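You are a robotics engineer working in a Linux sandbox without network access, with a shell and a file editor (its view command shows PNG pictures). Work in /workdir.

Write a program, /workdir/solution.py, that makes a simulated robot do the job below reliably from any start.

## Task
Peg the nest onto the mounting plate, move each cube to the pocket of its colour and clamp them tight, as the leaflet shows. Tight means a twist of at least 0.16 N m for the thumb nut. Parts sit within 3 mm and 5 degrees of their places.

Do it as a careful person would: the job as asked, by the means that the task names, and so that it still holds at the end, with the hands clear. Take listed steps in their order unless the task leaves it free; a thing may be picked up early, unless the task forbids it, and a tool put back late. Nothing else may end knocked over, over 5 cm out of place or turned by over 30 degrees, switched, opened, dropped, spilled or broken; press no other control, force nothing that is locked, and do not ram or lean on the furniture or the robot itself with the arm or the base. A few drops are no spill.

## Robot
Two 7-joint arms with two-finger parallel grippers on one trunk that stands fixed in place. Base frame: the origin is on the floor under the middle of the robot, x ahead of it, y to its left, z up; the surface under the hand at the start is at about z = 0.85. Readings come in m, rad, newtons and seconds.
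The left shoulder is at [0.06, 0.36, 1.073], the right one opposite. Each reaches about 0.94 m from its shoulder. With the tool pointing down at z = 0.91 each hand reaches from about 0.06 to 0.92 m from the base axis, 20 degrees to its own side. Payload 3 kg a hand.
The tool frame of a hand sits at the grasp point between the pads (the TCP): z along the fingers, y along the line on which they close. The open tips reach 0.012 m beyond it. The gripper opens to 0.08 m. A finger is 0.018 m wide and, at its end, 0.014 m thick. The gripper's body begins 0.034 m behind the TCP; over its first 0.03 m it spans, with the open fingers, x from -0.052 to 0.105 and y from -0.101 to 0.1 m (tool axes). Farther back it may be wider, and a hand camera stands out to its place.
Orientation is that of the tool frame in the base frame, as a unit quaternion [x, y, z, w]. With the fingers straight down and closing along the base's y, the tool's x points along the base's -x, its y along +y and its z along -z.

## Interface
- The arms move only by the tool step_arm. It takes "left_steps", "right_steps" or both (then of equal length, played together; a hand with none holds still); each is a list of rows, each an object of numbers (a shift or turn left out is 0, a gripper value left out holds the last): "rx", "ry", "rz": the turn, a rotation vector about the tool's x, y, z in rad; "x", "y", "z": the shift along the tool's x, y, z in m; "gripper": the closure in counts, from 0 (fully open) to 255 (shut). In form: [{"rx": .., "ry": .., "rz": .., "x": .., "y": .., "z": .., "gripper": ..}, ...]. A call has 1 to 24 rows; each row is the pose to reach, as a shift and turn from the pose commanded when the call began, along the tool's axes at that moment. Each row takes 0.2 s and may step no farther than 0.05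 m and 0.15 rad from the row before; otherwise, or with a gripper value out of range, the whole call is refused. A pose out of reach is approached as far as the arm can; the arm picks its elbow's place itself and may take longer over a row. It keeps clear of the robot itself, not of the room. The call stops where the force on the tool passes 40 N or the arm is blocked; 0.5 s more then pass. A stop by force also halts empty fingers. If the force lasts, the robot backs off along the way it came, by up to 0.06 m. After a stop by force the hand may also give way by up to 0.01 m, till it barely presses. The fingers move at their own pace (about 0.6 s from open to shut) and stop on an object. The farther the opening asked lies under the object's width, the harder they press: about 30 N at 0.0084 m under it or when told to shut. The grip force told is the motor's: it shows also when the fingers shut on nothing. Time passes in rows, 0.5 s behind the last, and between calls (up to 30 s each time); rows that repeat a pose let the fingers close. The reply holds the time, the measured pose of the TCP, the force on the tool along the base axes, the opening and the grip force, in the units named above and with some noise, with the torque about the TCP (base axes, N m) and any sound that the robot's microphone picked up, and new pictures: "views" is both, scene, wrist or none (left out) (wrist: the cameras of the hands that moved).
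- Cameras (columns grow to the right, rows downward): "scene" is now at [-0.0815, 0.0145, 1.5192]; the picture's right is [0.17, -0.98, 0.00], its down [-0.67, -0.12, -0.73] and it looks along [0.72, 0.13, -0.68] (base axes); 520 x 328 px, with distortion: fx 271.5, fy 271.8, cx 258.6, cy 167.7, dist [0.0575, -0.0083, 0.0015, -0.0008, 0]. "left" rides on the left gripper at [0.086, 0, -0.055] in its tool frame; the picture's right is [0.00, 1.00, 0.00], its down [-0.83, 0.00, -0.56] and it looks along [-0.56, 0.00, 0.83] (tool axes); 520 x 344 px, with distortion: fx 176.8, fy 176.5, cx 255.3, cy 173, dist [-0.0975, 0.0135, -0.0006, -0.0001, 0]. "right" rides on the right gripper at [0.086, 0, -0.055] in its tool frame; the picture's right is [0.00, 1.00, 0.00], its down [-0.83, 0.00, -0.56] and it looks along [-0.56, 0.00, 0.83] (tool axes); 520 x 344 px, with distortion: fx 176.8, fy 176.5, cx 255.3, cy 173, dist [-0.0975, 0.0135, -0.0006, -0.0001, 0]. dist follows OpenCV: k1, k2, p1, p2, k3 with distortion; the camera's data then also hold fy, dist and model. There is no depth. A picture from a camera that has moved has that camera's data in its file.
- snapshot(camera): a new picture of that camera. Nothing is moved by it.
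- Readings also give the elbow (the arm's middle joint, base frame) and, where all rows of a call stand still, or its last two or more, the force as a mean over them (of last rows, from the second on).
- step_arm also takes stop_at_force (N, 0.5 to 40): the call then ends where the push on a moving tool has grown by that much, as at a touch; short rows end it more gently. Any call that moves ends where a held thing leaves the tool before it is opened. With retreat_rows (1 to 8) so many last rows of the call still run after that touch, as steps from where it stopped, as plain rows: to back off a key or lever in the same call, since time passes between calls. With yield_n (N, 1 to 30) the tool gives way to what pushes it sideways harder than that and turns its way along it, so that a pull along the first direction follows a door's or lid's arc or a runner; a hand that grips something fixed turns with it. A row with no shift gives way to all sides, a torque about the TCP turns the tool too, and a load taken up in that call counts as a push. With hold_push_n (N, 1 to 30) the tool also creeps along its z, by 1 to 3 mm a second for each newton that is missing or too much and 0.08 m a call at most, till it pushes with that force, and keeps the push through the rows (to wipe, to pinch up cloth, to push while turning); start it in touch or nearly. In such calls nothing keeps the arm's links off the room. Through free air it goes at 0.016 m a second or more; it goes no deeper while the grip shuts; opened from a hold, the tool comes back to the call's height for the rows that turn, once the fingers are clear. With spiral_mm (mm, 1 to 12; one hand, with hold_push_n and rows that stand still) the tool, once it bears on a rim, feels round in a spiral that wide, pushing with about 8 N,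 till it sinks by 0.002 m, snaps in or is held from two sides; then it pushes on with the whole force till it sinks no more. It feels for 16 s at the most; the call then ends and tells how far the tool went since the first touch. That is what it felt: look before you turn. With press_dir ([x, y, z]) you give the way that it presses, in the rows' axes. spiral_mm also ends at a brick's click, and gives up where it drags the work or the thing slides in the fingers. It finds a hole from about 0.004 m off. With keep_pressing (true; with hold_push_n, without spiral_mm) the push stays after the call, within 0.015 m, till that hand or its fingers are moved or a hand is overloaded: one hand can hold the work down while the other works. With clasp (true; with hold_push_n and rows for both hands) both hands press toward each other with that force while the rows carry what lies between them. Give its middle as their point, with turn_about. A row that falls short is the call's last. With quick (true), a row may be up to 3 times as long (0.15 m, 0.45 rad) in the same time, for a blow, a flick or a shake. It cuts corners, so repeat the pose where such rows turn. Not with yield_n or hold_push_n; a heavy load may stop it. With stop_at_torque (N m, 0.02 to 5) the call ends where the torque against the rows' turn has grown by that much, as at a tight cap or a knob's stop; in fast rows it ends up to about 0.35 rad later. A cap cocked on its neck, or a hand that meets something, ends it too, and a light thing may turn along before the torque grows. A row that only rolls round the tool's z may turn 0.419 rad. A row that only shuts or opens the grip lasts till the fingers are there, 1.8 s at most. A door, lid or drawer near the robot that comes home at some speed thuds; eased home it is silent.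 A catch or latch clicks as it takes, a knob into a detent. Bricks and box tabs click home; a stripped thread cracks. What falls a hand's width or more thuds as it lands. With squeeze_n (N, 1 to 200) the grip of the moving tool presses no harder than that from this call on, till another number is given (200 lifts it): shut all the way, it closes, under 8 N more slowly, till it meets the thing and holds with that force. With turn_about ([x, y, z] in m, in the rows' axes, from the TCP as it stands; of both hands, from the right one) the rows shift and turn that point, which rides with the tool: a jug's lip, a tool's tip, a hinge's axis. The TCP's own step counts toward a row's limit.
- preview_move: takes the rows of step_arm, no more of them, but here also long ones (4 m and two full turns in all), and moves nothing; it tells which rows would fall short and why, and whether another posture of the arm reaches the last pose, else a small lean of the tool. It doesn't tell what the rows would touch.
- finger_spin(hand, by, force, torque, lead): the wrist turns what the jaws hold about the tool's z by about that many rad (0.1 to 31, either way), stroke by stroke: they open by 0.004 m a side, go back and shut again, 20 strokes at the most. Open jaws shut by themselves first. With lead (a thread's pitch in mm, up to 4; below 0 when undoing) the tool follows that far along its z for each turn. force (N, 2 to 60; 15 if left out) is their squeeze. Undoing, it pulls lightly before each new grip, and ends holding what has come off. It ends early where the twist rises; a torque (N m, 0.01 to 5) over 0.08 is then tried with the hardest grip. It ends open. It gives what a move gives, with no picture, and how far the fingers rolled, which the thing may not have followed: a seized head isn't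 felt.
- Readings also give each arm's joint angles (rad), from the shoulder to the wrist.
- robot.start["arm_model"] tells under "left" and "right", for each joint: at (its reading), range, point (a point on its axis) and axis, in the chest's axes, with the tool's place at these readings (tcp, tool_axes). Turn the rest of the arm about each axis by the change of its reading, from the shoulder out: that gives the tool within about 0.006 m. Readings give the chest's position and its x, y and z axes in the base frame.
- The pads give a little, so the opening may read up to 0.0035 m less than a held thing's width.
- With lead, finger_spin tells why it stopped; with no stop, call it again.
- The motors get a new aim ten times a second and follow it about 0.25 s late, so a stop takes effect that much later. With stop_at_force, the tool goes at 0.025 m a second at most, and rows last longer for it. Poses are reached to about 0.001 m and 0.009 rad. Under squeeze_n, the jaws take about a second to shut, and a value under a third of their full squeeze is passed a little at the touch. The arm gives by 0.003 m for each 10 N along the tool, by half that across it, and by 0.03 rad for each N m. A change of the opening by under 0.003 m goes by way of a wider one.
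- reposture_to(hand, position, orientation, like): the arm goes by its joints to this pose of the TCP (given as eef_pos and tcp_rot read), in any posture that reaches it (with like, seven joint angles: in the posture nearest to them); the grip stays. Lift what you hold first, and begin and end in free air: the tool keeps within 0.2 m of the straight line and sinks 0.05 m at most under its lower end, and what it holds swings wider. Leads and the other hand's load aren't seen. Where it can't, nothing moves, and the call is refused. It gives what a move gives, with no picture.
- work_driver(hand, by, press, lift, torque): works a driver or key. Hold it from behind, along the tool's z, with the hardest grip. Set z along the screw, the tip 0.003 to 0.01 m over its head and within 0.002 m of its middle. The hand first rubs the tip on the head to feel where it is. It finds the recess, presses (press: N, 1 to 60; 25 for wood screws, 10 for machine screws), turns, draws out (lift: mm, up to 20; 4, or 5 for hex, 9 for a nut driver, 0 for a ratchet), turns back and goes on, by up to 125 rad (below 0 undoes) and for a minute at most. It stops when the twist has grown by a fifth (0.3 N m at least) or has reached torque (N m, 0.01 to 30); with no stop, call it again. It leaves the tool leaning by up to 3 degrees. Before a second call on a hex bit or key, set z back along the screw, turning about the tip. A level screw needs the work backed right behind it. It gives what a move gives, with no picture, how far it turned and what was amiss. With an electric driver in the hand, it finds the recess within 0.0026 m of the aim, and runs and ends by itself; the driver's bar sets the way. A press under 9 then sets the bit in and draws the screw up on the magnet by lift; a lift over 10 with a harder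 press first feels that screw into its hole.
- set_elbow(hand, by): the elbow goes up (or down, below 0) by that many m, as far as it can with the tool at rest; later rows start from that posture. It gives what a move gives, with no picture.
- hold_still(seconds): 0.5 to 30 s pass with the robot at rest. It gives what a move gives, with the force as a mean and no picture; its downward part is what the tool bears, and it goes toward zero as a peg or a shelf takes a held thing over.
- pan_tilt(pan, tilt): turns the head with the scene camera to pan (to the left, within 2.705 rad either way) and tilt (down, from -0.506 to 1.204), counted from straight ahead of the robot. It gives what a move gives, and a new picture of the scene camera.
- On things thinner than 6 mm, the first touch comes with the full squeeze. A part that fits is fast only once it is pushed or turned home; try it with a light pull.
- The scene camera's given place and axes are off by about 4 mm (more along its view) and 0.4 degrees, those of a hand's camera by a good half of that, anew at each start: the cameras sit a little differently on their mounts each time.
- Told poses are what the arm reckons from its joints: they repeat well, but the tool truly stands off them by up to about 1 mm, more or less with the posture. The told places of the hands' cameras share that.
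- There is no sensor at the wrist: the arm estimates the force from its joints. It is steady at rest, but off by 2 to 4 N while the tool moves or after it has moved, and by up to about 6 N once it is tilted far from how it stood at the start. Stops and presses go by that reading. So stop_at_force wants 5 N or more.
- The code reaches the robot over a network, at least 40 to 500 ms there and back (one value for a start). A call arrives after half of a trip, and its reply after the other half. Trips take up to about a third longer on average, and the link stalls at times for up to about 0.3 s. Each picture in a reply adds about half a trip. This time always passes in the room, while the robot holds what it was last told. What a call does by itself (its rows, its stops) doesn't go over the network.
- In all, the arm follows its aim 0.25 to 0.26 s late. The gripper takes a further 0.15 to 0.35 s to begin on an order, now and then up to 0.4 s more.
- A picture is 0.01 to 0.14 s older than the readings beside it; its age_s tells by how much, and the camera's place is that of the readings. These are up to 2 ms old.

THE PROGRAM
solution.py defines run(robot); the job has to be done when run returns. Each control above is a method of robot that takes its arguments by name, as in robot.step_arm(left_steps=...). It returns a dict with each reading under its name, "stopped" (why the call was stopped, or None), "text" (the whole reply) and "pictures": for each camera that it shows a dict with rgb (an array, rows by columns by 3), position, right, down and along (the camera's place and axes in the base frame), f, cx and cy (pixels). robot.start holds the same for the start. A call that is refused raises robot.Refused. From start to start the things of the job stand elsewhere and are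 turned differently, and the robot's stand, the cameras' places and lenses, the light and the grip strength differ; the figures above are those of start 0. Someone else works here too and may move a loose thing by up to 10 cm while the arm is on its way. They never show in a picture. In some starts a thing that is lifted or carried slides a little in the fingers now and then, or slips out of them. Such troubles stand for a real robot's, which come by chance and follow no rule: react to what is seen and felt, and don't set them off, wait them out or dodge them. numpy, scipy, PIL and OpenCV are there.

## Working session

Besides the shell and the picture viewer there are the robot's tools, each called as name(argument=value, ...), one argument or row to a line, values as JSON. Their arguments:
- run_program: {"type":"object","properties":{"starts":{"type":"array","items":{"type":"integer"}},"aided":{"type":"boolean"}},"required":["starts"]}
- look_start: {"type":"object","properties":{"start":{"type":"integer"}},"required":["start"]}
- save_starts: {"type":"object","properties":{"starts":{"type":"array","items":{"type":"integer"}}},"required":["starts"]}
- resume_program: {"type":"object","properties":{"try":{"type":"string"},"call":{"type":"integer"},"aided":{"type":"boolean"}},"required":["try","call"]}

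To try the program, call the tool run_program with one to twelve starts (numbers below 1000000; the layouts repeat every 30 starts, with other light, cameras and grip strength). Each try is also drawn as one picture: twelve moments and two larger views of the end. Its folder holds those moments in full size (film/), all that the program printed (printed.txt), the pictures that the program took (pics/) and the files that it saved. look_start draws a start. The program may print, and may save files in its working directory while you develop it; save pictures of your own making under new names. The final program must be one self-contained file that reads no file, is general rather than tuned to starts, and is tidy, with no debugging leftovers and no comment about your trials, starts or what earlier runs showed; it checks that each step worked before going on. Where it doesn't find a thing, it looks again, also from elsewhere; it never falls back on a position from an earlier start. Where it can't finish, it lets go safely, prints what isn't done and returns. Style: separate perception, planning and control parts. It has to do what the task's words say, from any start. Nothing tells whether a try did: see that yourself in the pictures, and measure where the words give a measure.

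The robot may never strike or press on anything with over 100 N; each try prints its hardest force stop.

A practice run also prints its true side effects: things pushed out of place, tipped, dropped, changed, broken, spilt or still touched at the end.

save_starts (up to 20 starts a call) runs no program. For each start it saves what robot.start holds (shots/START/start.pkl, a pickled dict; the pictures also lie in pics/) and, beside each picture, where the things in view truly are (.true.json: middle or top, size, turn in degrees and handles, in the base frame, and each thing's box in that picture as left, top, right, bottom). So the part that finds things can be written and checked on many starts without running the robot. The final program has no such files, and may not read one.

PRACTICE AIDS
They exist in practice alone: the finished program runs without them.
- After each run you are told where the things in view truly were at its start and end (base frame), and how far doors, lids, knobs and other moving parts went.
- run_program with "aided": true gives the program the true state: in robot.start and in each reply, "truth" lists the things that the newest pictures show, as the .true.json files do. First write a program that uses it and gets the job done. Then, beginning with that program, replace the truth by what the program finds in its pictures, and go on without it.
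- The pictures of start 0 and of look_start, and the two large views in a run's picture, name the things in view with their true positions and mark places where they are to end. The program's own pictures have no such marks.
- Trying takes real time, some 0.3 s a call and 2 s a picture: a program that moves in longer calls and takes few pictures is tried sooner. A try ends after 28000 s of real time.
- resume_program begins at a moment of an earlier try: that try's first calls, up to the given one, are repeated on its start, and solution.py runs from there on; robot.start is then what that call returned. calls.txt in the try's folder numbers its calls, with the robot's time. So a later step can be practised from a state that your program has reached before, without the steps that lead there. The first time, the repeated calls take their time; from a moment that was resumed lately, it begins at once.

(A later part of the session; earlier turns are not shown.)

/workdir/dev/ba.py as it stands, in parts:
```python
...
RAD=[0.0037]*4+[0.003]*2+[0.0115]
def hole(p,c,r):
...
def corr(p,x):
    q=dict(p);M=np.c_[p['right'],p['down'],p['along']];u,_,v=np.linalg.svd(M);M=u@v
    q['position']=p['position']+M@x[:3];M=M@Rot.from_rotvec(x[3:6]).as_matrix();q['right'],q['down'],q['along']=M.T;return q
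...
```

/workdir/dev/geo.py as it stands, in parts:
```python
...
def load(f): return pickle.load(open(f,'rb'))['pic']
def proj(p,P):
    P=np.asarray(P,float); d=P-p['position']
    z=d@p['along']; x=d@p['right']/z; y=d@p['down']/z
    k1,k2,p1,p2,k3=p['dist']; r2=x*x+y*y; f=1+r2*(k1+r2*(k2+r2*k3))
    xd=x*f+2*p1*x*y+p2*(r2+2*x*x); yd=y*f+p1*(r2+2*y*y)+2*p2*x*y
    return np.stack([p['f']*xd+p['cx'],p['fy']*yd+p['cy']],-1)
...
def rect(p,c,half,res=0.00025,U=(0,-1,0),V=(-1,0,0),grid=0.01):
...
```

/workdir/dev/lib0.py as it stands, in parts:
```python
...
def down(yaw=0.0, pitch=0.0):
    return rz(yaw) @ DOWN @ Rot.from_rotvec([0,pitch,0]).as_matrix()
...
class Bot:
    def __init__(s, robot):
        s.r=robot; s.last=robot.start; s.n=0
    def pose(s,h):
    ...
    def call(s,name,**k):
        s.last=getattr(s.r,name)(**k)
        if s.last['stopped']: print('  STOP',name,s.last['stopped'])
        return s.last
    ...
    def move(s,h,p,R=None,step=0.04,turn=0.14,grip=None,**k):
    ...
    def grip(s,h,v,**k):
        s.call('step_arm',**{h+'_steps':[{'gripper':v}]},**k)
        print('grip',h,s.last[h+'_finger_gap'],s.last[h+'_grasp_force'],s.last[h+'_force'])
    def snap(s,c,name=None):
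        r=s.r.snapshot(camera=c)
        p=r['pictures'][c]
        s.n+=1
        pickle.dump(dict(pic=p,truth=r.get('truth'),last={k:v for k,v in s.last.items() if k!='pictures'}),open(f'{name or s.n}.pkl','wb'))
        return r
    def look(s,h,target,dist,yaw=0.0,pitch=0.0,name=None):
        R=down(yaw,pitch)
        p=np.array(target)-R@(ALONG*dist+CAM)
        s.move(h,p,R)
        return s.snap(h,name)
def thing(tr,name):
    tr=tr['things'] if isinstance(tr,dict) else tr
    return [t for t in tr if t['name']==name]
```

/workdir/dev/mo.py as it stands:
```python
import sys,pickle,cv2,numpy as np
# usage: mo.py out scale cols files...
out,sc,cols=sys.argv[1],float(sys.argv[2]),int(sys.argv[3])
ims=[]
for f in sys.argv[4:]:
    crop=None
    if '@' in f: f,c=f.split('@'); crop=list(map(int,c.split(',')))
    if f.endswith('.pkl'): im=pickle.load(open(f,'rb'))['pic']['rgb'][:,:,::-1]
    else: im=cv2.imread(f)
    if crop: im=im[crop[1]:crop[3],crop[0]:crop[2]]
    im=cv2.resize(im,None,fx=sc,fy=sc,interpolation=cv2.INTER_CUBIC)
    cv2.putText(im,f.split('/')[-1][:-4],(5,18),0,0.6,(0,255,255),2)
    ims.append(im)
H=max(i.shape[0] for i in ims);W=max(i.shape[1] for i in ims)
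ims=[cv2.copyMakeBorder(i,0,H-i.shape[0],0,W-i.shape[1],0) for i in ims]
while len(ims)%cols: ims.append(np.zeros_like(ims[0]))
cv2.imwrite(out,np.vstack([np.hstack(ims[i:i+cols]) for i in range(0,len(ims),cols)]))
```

View /workdir/tmp/a.png

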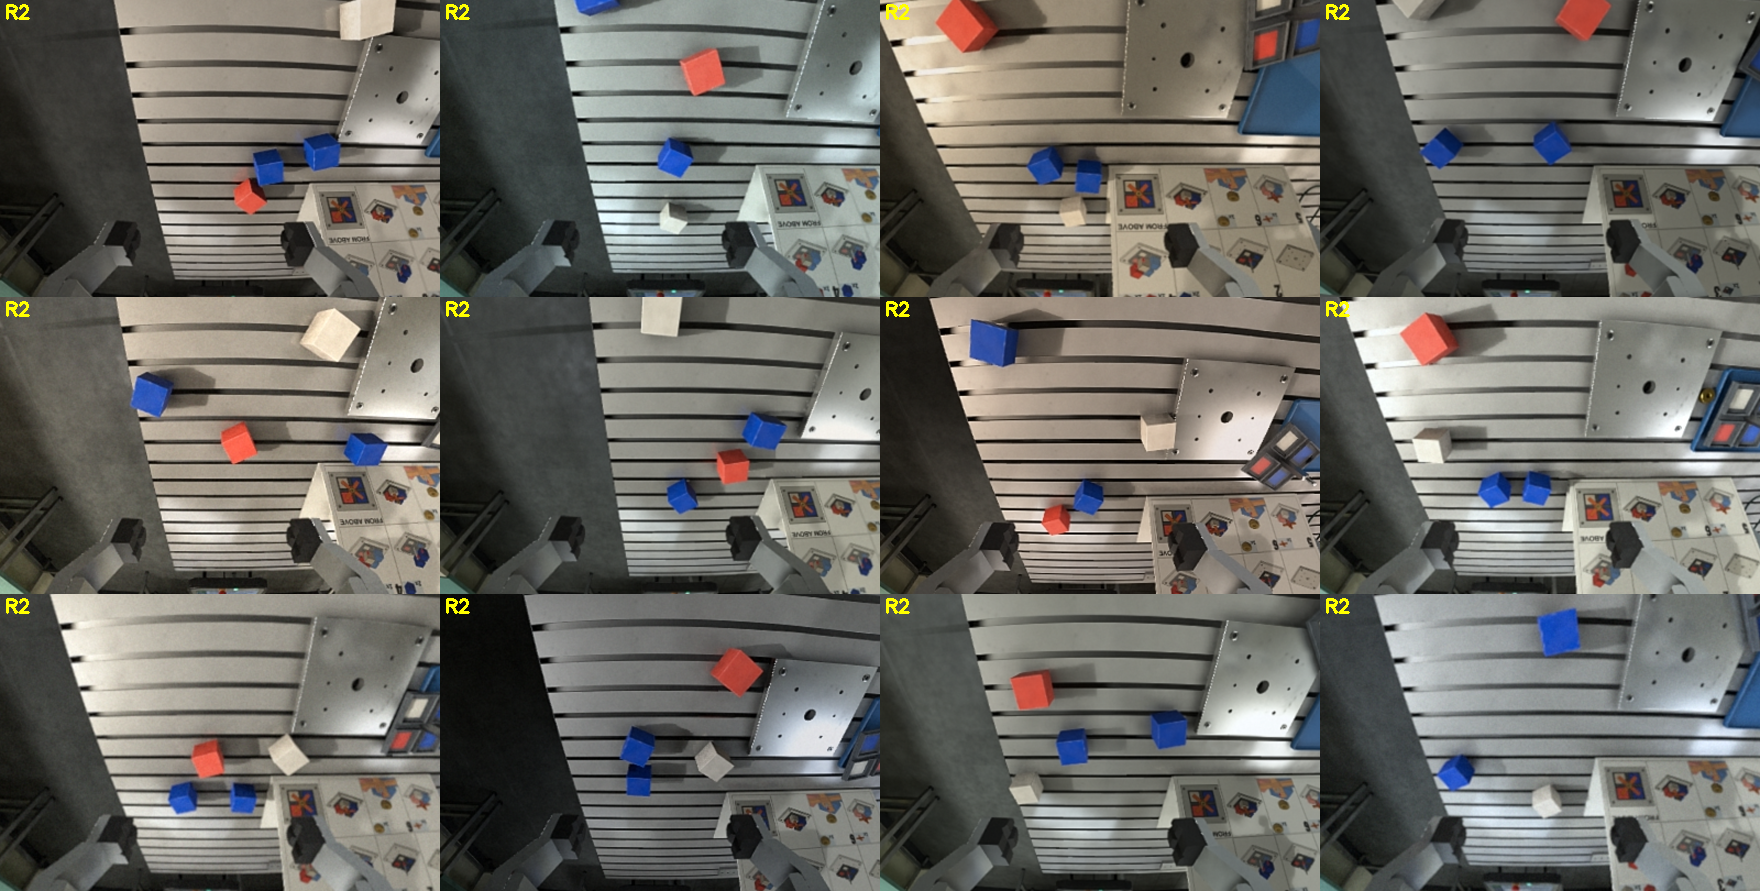

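View /workdir/tmp/b.png

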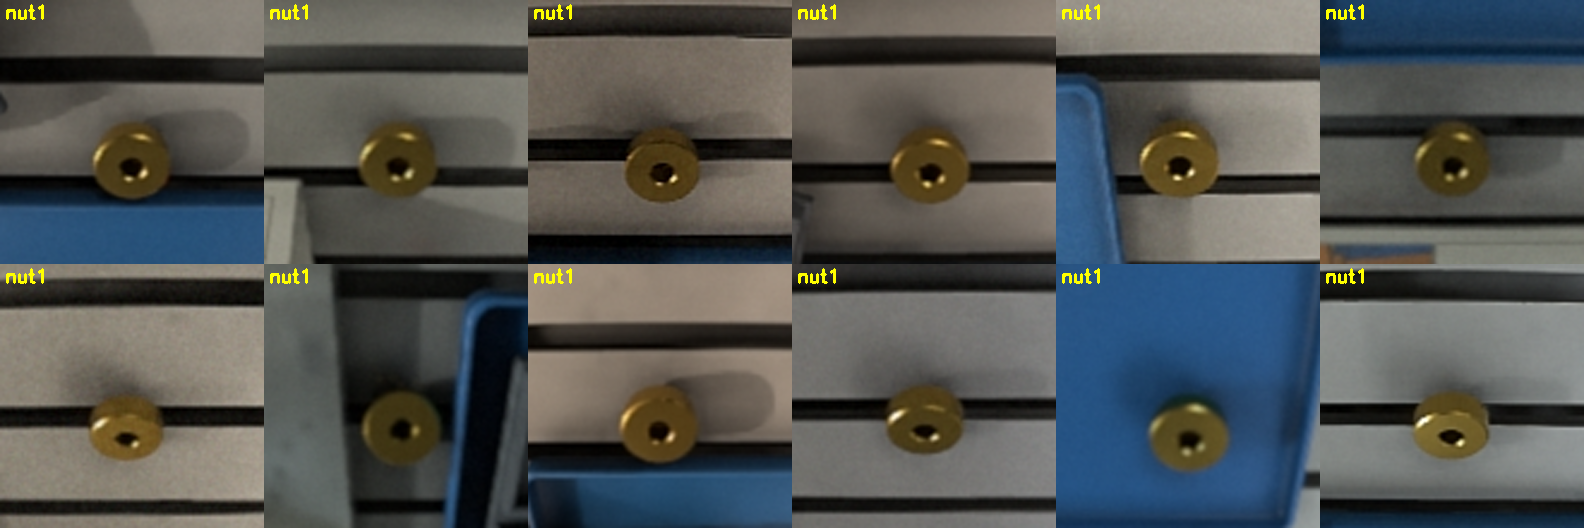

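```bash
cd /workdir && python3 - <<'E'
import sys; sys.path.insert(0,'dev')
from geo import *
ims=[]
for s in (30,36,37,38,43,45,49,52,53,54,55,57):
    p=load(f'runs/007_start{s}/R2.pkl')
    f=cv2.GaussianBlur(p['rgb'].astype(np.float32),(0,0),0.8)
    L=np.log(f+6)
    a=np.linspace(0.5,0.9,40);b=np.linspace(-0.4,0.0,40)
    P=np.stack([*np.meshgrid(a,b),np.full((40,40),0.85)],-1).reshape(-1,3)
    uv=proj(p,P).round().astype(int);ok=(uv[:,0]>=0)&(uv[:,0]<520)&(uv[:,1]>=0)&(uv[:,1]<280);uv=uv[ok]
    S=L[uv[:,1],uv[:,0]]; w=np.median(S-S.mean(1,keepdims=True),0)
    L=L-w
    u=L[...,0]-L[...,2]; v=L[...,1]-(L[...,0]+L[...,2])/2
    im=np.dstack([128-u*600,128+v*1200,128+u*600]).clip(0,255).astype(np.uint8)
    ims.append(cv2.resize(im[20:290,60:460],None,fx=1.1,fy=1.1))
cv2.imwrite('tmp/a.png',np.vstack([np.hstack(ims[i:i+4]) for i in (0,4,8)]))
E
```

```text
(no output)
```

View /workdir/tmp/a.png

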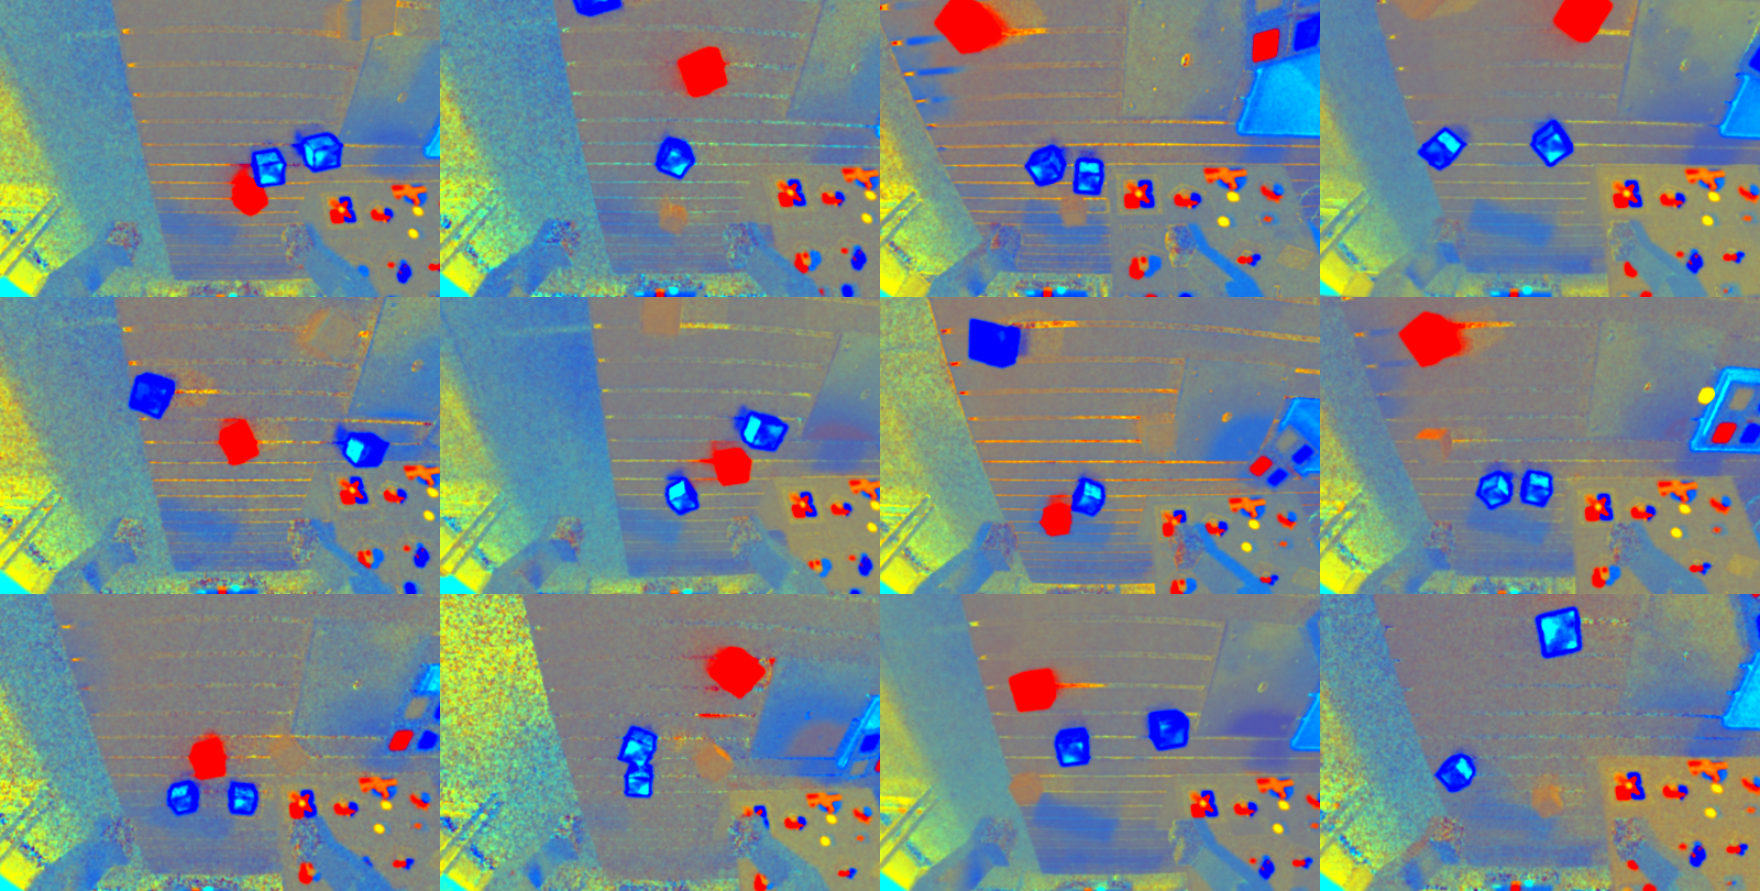

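```bash
cd /workdir && sed -i "s/        print(f\"move {h}/        if s.v: print(f\"move {h}/; s/s.r=robot; s.last=robot.start; s.n=0/s.r=robot; s.last=robot.start; s.n=0; s.v=False/" dev/lib0.py && cat > dev/e5.py <<'E'
def run(robot):
    b=Bot(robot)
    b.move=lambda h,p,R=None,m=b.move,**k:(m(h,p,R,**k),b.call('step_arm',**{h+'_steps':[{}]}))
    tr=robot.start['truth']
    t=thing(tr,'nest kit tray')[0]['centre']
    P=np.array([t[0]-0.05,t[1]-0.31,0.865])
    b.move('right',[0.5,-0.4,1.1],down())
    for h,s in (('right',1),('left',-1)):
        b.move(h,P+[0,0,0.15],down())
        for i,(yaw,pitch,d) in enumerate(((-1.2,0,0.19),(0,0,0.17),(0,0.3,0.22),(1.0,0,0.19),(2.3,0,0.19))):
            b.look(h,P+[0,0,0],d+0.02,yaw*s,pitch,f'{h}{i}')
        b.move(h,P+[0,0,0.2],down(s*1.2))
        b.move(h,[0.5,-0.4*s,1.1],down())
    n=np.array(thing(tr,'cube nest')[0]['centre'])
    for i,(yaw,pitch,d) in enumerate(((0,0.55,0.22),(0,0,0.22),(-0.8,0,0.22),(-1.57,0.2,0.22))):
        b.look('left',[n[0],n[1],0.87],d,yaw,pitch,f'nest{i}')
    b.move('left',[0.55,0.35,1.1],down())
    n=np.array(thing(tr,'cross clamp')[0]['centre'])
    for i,(yaw,pitch,d) in enumerate(((0,0.55,0.14),(0,0,0.13),(0.6,-0.4,0.15))):
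        b.look('left',n,d,yaw,pitch,f'clamp{i}')
    b.move('left',[0.55,0.35,1.1],down())
    n=np.array(thing(tr,'thumb nut')[0]['centre'])
    b.move('left',n+[0,0,0.06],down()); b.snap('left','nut0')
    b.move('left',[n[0],n[1],0.866],down(),grip=100); b.snap('left','nut1')
    b.grip('left',255); b.snap('left','nut2')
    b.move('left',n+[0,0,0.1],down());b.snap('left','nut3')
    G=np.array([0.55,0.1,1.15])
    for i,yaw in enumerate((0,-math.pi/2)):
        b.move('left',G,down(yaw))
        b.look('right',G+[0,0,0.05],0.36,math.pi/2,-0.97,f'g{i}a')
        b.look('right',G+[0,0,0.0],0.19 if i else 0.24,math.pi/2,-0.97,f'g{i}b')
        b.look('right',G+[0,0,0.05],0.36,math.pi/2,-0.97)
E
cat dev/lib0.py dev/e5.py > solution.py
```

```text
(no output)
```

run_program(
  starts=[12],
  aided=true,
)

```text
start 12: the program ran to its end; ended at 118 s after 102 calls; force stops 0; side effects: nest nut is still touched; picture: runs/008_start12/film.png
truly, at the start (base frame, m): cube nest middle [0.66, 0.173, 0.905], turned -90.0 degrees; blue cube middle [0.692, -0.303, 0.875], turned 90.0 degrees; white cube middle [0.961, -0.436, 0.875], turned 81.0 degrees; red cube middle [0.776, -0.501, 0.875], turned -70.0 degrees; blue cube middle [0.84, -0.222, 0.875], turned 4.0 degrees; cross clamp middle [0.675, 0.315, 0.864], turned -48.0 degrees; thumb nut middle [0.544, 0.165, 0.858], turned 55.0 degrees; nest kit tray middle [0.66, 0.26, 0.857], turned -90.0 degrees
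truly, at the end (base frame, m): cube nest middle [0.66, 0.173, 0.905], turned -90.0 degrees; blue cube middle [0.692, -0.303, 0.875], turned 90.0 degrees; white cube middle [0.961, -0.436, 0.875], turned 81.0 degrees; red cube middle [0.776, -0.501, 0.875], turned -70.0 degrees; blue cube middle [0.84, -0.222, 0.875], turned 4.0 degrees; cross clamp middle [0.675, 0.315, 0.864], turned -48.0 degrees; thumb nut middle [0.55, 0.1, 1.143], turned -35.0 degrees; nest kit tray middle [0.66, 0.26, 0.857], turned -90.0 degrees; cube fixture leaflet middle [0.92, 0.04, 0.983], turned -90.0 degrees
truly, parts that move: feeder power switch turns from -12 (shut) to 12 (open) degrees: -12 at the start, -12 to -12 on the way, -12 at the end
grip left 0.0274 33.5 [1.0, 0.6, -0.1]
```

```bash
cd /workdir && cat > dev/ba2.py <<'E'
import sys; sys.path.insert(0,'dev')
exec(open('dev/ba.py').read().split("for h in('left'")[0])
def calib(R,h,n,g):
    g=np.array(g)
    H=np.array([[1,1],[1,-1],[-1,1],[-1,-1],[0,55/47],[0,-55/47],[0,0]])*0.047
    p=load(R+f'{h}1.pkl'); g=hole(p,np.r_[g,0.864],0.0115)[0][:2]
    obs=[]
    for i in range(n):
        p=load(R+f'{h}{i}.pkl');o=[];rs=[]
        for k in range(7):
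            c,r,m=hole(p,np.r_[g+H[k],0.864],RAD[k]);o.append(proj(p,c))
        obs.append((p,np.array(o)))
    def res(x,nh=6):
        a,bb=x[10:12]
        H=np.array([[a,a,0],[a,-a,0],[-a,a,0],[-a,-a,0],[0,bb,0],[0,-bb,0],[0,0,0]])
        P=H@Rot.from_rotvec([0,0,x[9]]).as_matrix().T+x[6:9]
        return np.nan_to_num(np.concatenate([(proj(corr(p,x),P)-o)[:nh].ravel() for p,o in obs]+[x[:3]/0.003*.1,x[3:6]/0.006*.1]))
    s=least_squares(res,np.r_[np.zeros(6),g,0.865,0,0.0473,0.056],x_scale=0.001,loss='soft_l1',f_scale=0.2)
    print(h,'t',s.x[:3]*1000,'r',np.degrees(s.x[3:6]),'plate',s.x[6:9]*1000,np.degrees(s.x[9]),s.x[10:]*1000,'rms',np.sqrt((s.fun**2).mean()))
    return s.x
E
python3 - <<'E'
exec(open('dev/ba2.py').read())
calib('runs/006_start2/','right',7,[0.665,0.097])
R='runs/008_start12/'
xl=calib(R,'left',5,[0.61,-0.05]);xr=calib(R,'right',5,[0.61,-0.05])
pickle.dump((xl,xr),open('tmp/cal12.pkl','wb'))
ims=[]
for i,U in ((0,(1,0,0)),(1,(1,0,0))):
    p=corr(load(R+f'g{i}a.pkl'),xr)
    ims.append(rect(p,[0.55,0.1,1.25],0.15,0.0004,U=U,V=(0,0,-1),grid=0.01))
ims2=[]
for i,U in ((0,(1,0,0)),(1,(1,0,0))):
    p=corr(load(R+f'g{i}b.pkl'),xr)
    ims2.append(rect(p,[0.55,0.1,1.18],0.075,0.0002,U=U,V=(0,0,-1),grid=0.01)[150:650])
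cv2.imwrite('tmp/a.png',np.vstack([np.hstack(ims),np.hstack(ims2)]))
E
```

```text
right t [ 1.8397  1.4094 -2.4137] r [-0.3899 -0.15   -0.5325] plate [664.5726  99.7801 864.6263] 0.26578057807708216 [46.7297 55.0251] rms 0.11768689657741956
left t [-1.1809 -0.4996 -0.694 ] r [-0.1873  0.2677 -0.3161] plate [614.5491 -52.9179 864.6641] 0.6361405337295898 [46.8569 55.2068] rms 0.11104044160698864
right t [0.7788 0.6869 6.143 ] r [-0.1661 -0.0576 -0.0393] plate [615.5861 -51.1353 865.7295] -0.03751393781893311 [46.6641 54.9645] rms 0.07302712573669327
```

View /workdir/tmp/a.png

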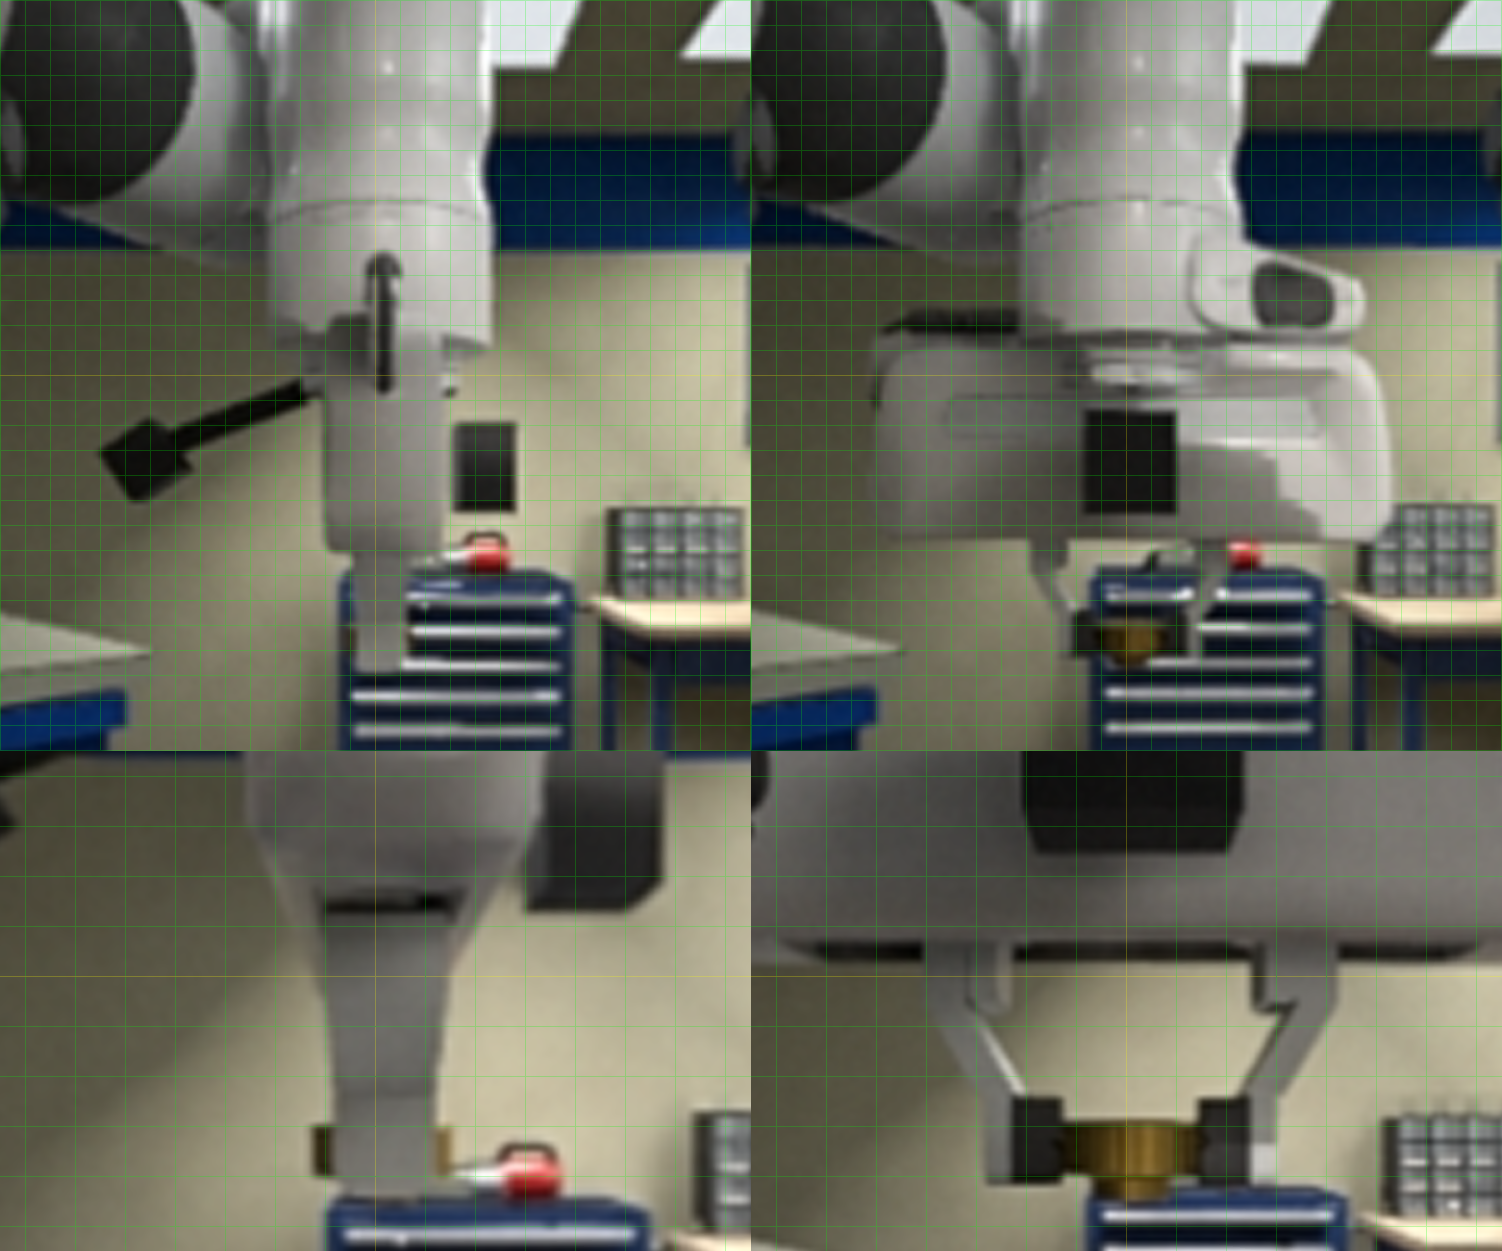

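```bash
cd /workdir && python3 - <<'E'
exec(open('dev/ba2.py').read())
R='runs/008_start12/'
xl,xr=pickle.load(open('tmp/cal12.pkl','rb'))
def br(p,g=0.6):
    p=dict(p);p['rgb']=((p['rgb']/255.)**g*255).astype(np.uint8);return p
ims=[rect(br(corr(load(R+f'nest{i}.pkl'),xl)),[0.66,0.173,z],0.07,0.0002) for i,z in ((0,0.876),(2,0.867))]
ims2=[rect(corr(load(R+f'clamp{i}.pkl'),xl),[0.675,0.315,z],0.05,0.0002/1.4*1.0) for i,z in ((0,0.874),(1,0.862))]
cv2.imwrite('tmp/a.png',np.vstack([np.hstack(ims),np.hstack(ims2)]))
E
python3 dev/mo.py tmp/b.png 2.2 3 runs/008_start12/{clamp2,nut1,nut3}.pkl@140,70,380,290
```

```text
(no output)
```

View /workdir/tmp/a.png

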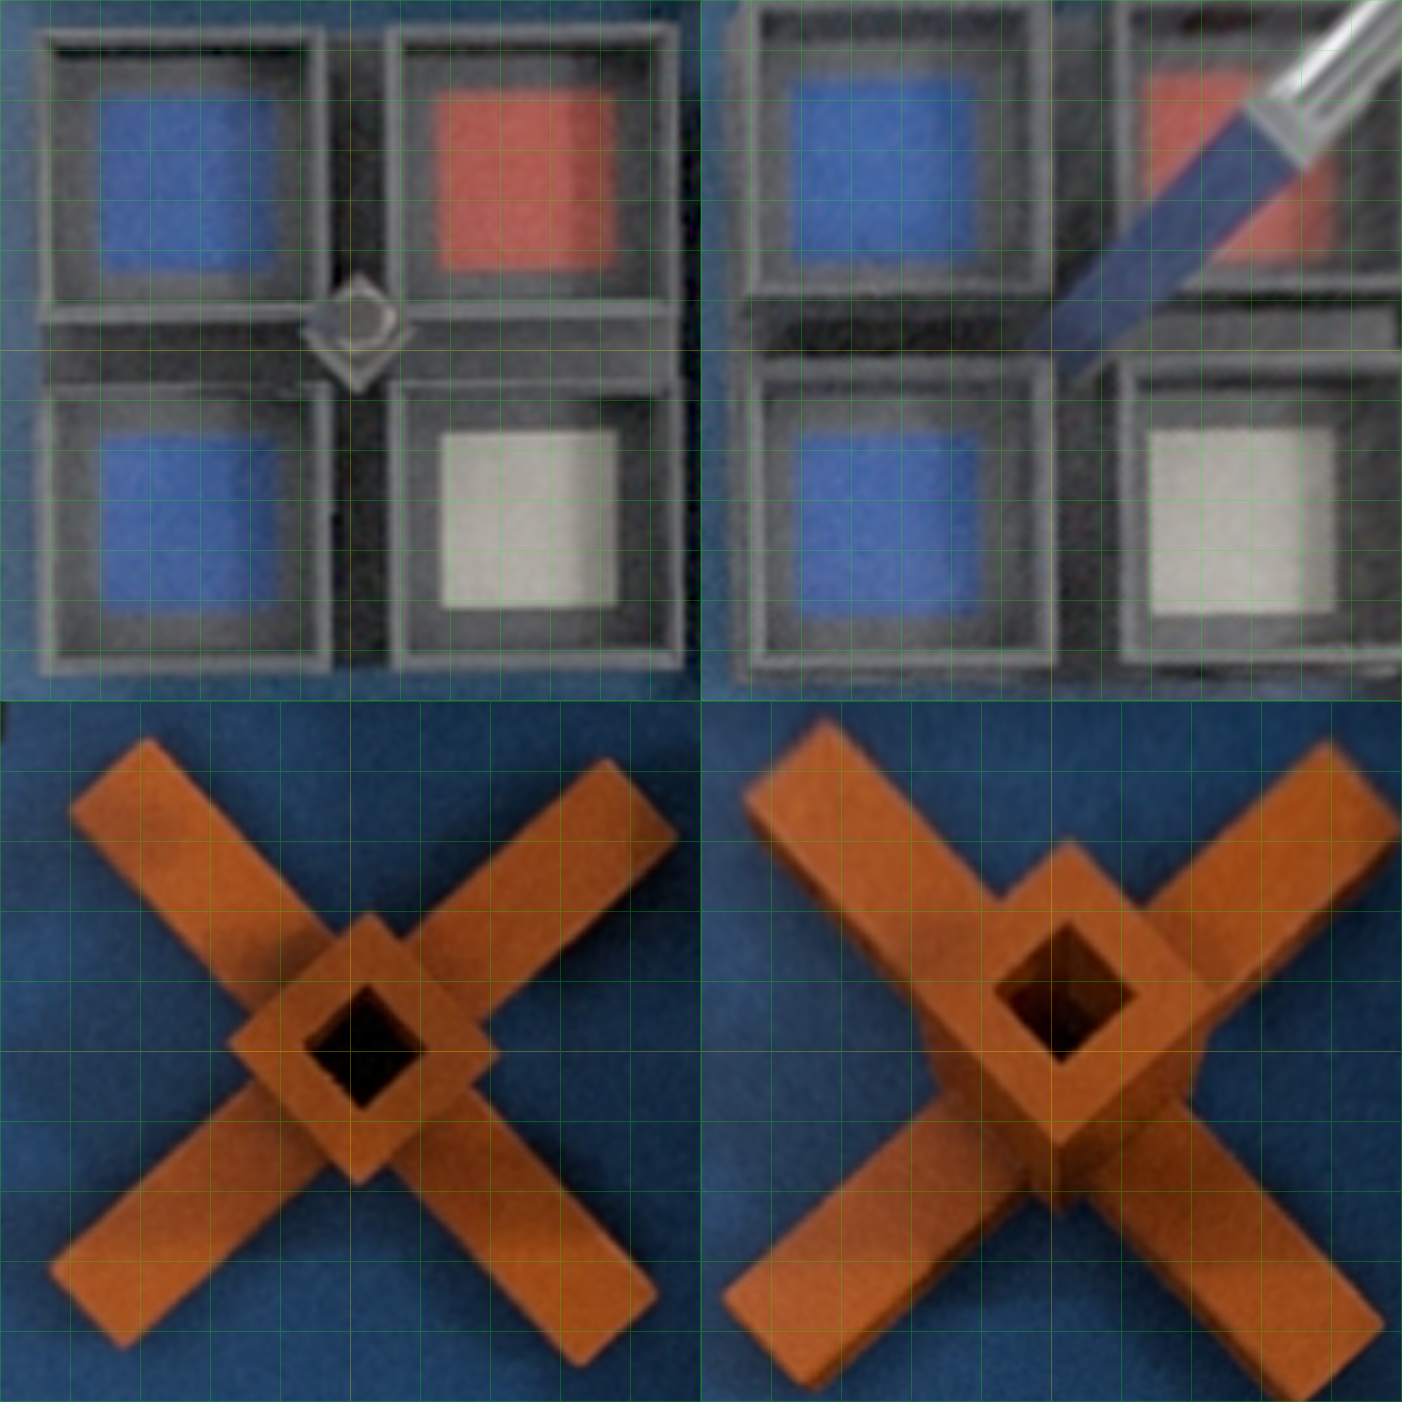

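View /workdir/tmp/b.png

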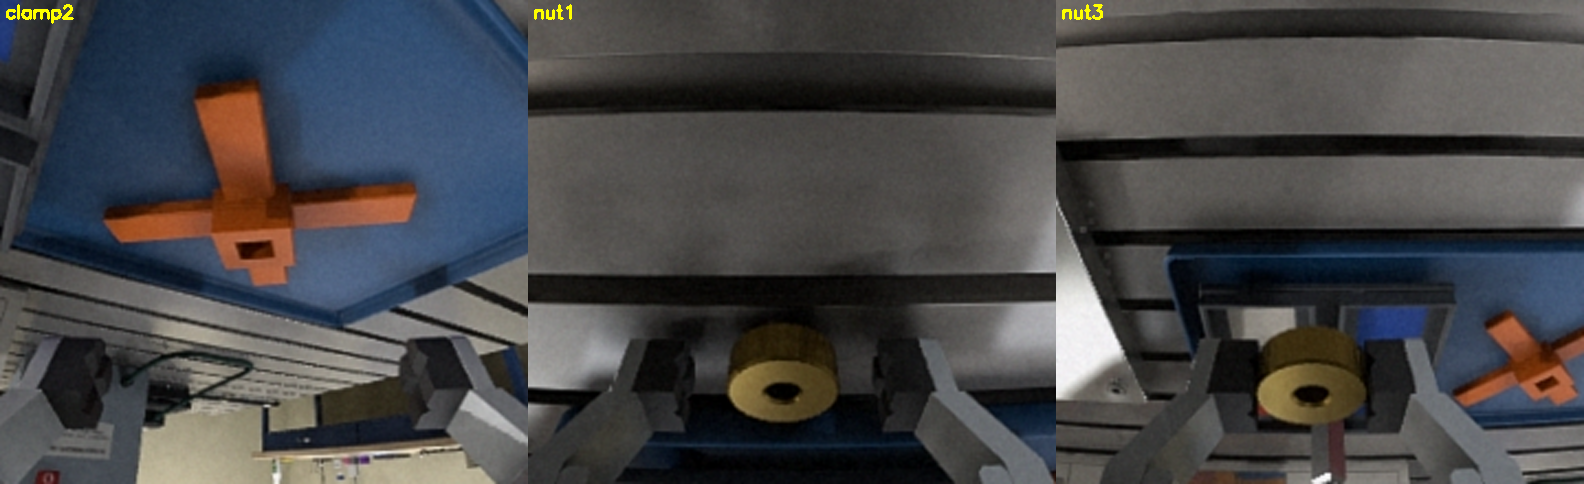

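```bash
cd /workdir && python3 - <<'E'
import sys; sys.path.insert(0,'dev')
from geo import *
import glob,collections
S=collections.defaultdict(list)
for f in sorted(glob.glob('runs/007_*/*.pkl')):
    d=pickle.load(open(f,'rb'));p=d['pic']
    if f.endswith('S.pkl'): continue
    F=cv2.GaussianBlur(p['rgb'].astype(np.float32),(0,0),0.7)+6
    L=np.log(F)
    a=np.linspace(0.35,1.0,60);b=np.linspace(-0.5,0.6,80)
    P=np.stack([*np.meshgrid(a,b),np.full((80,60),0.85)],-1).reshape(-1,3)
    P=P[(P-p['position'])@p['along']>0.05]
    uv=proj(p,P).round().astype(int);ok=(uv[:,0]>=0)&(uv[:,0]<520)&(uv[:,1]>=0)&(uv[:,1]<220);uv=uv[ok]
    s=L[uv[:,1],uv[:,0]]; s=s[np.ptp(s,axis=1)<0.35]; w=np.median(s-s.mean(1,keepdims=True),0); lev=np.percentile(s.mean(1),60)
    S['cast'].append(np.r_[w[0]-w[2],w[1]-(w[0]+w[2])/2,np.exp(lev)])
    def put(n,P):
        if (np.array(P)-p['position'])@p['along']<0.05: return
        uv=proj(p,P).round().astype(int)
        if 10<uv[0]<510 and 10<uv[1]<215:
            c=L[uv[1],uv[0]]-w; S[n].append([c[0]-c[2],c[1]-(c[0]+c[2])/2,np.exp(c.mean()-lev)])
    for t in d['truth']:
        n=t['name']
        if 'yaw' not in t: continue
        c=np.array(t['centre']);y=np.radians(t['yaw']);ex=np.array([np.cos(y),np.sin(y),0]);ey=np.array([-np.sin(y),np.cos(y),0])
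        if n.endswith(' cube'): put(n,c+[0,0,0.025])
        if n=='cross clamp': put(n,c+ex*0.04-[0,0,0.004]);put(n,c-ey*0.04-[0,0,0.004])
        if n=='thumb nut' and 'nut' in f: put(n,c+[0,0.009,0.008])
        if n=='nest kit tray': put(n,c+[-0.05,0.13,-0.003])
        if n=='cube nest' and 'nest' in f:
            for k,(i,j) in dict(pb=(-1,1),pb2=(-1,-1),pr=(1,1),pw=(1,-1)).items(): put(k[:2],c+(ex*i+ey*j)*0.0355-[0,0,0.0375])
            put('floor',c+(ex*0.05)-[0,0,0.0375])
for k,v in S.items():
    v=np.array(v);print(k,len(v),*[f'{n}:'+str(np.percentile(v[:,i],[2,15,50,85,98]).round(2)) for i,n in enumerate('uvL')])
E
```

```text
cast 156 u:[-0.04 -0.02  0.08  0.18  0.22] v:[0.   0.01 0.02 0.03 0.05] L:[114.9  126.01 140.76 156.58 168.73]
white cube 43 u:[-0.    0.04  0.05  0.06  0.07] v:[-0.01 -0.    0.    0.01  0.01] L:[0.92 1.3  1.41 1.48 1.56]
cross clamp 146 u:[0.57 0.81 1.11 1.59 1.7 ] v:[-0.13 -0.09 -0.02  0.14  0.17] L:[0.62 0.68 0.76 0.93 1.04]
nest kit tray 67 u:[-1.13 -1.07 -0.86 -0.63 -0.25] v:[-0.08 -0.    0.04  0.1   0.12] L:[0.45 0.58 0.66 0.77 0.99]
blue cube 97 u:[-1.71 -1.63 -1.54 -1.19 -0.79] v:[-0.17 -0.15 -0.07 -0.04 -0.03] L:[0.49 0.54 0.59 0.64 0.92]
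red cube 44 u:[0.62 0.84 0.97 1.06 1.08] v:[-0.39 -0.39 -0.35 -0.32 -0.27] L:[0.69 0.81 0.85 0.94 1.02]
pb 48 u:[-1.37 -1.32 -1.27 -1.1  -0.08] v:[-0.13 -0.12 -0.09 -0.08 -0.02] L:[0.47 0.5  0.55 0.62 0.97]
pr 24 u:[-0.04  0.94  1.05  1.08  1.11] v:[-0.42 -0.42 -0.4  -0.38 -0.01] L:[0.52 0.61 0.66 0.7  0.81]
pw 24 u:[-0.01  0.02  0.03  0.04  0.05] v:[0.   0.   0.01 0.01 0.02] L:[0.99 1.14 1.22 1.33 1.36]
floor 24 u:[-0.16 -0.14 -0.12 -0.08 -0.06] v:[-0.04 -0.02 -0.01  0.01  0.03] L:[0.09 0.18 0.36 0.51 0.94]
thumb nut 24 u:[0.28 0.79 0.93 1.01 1.06] v:[0.06 0.22 0.28 0.31 0.33] L:[0.35 0.37 0.42 0.58 0.68]
```

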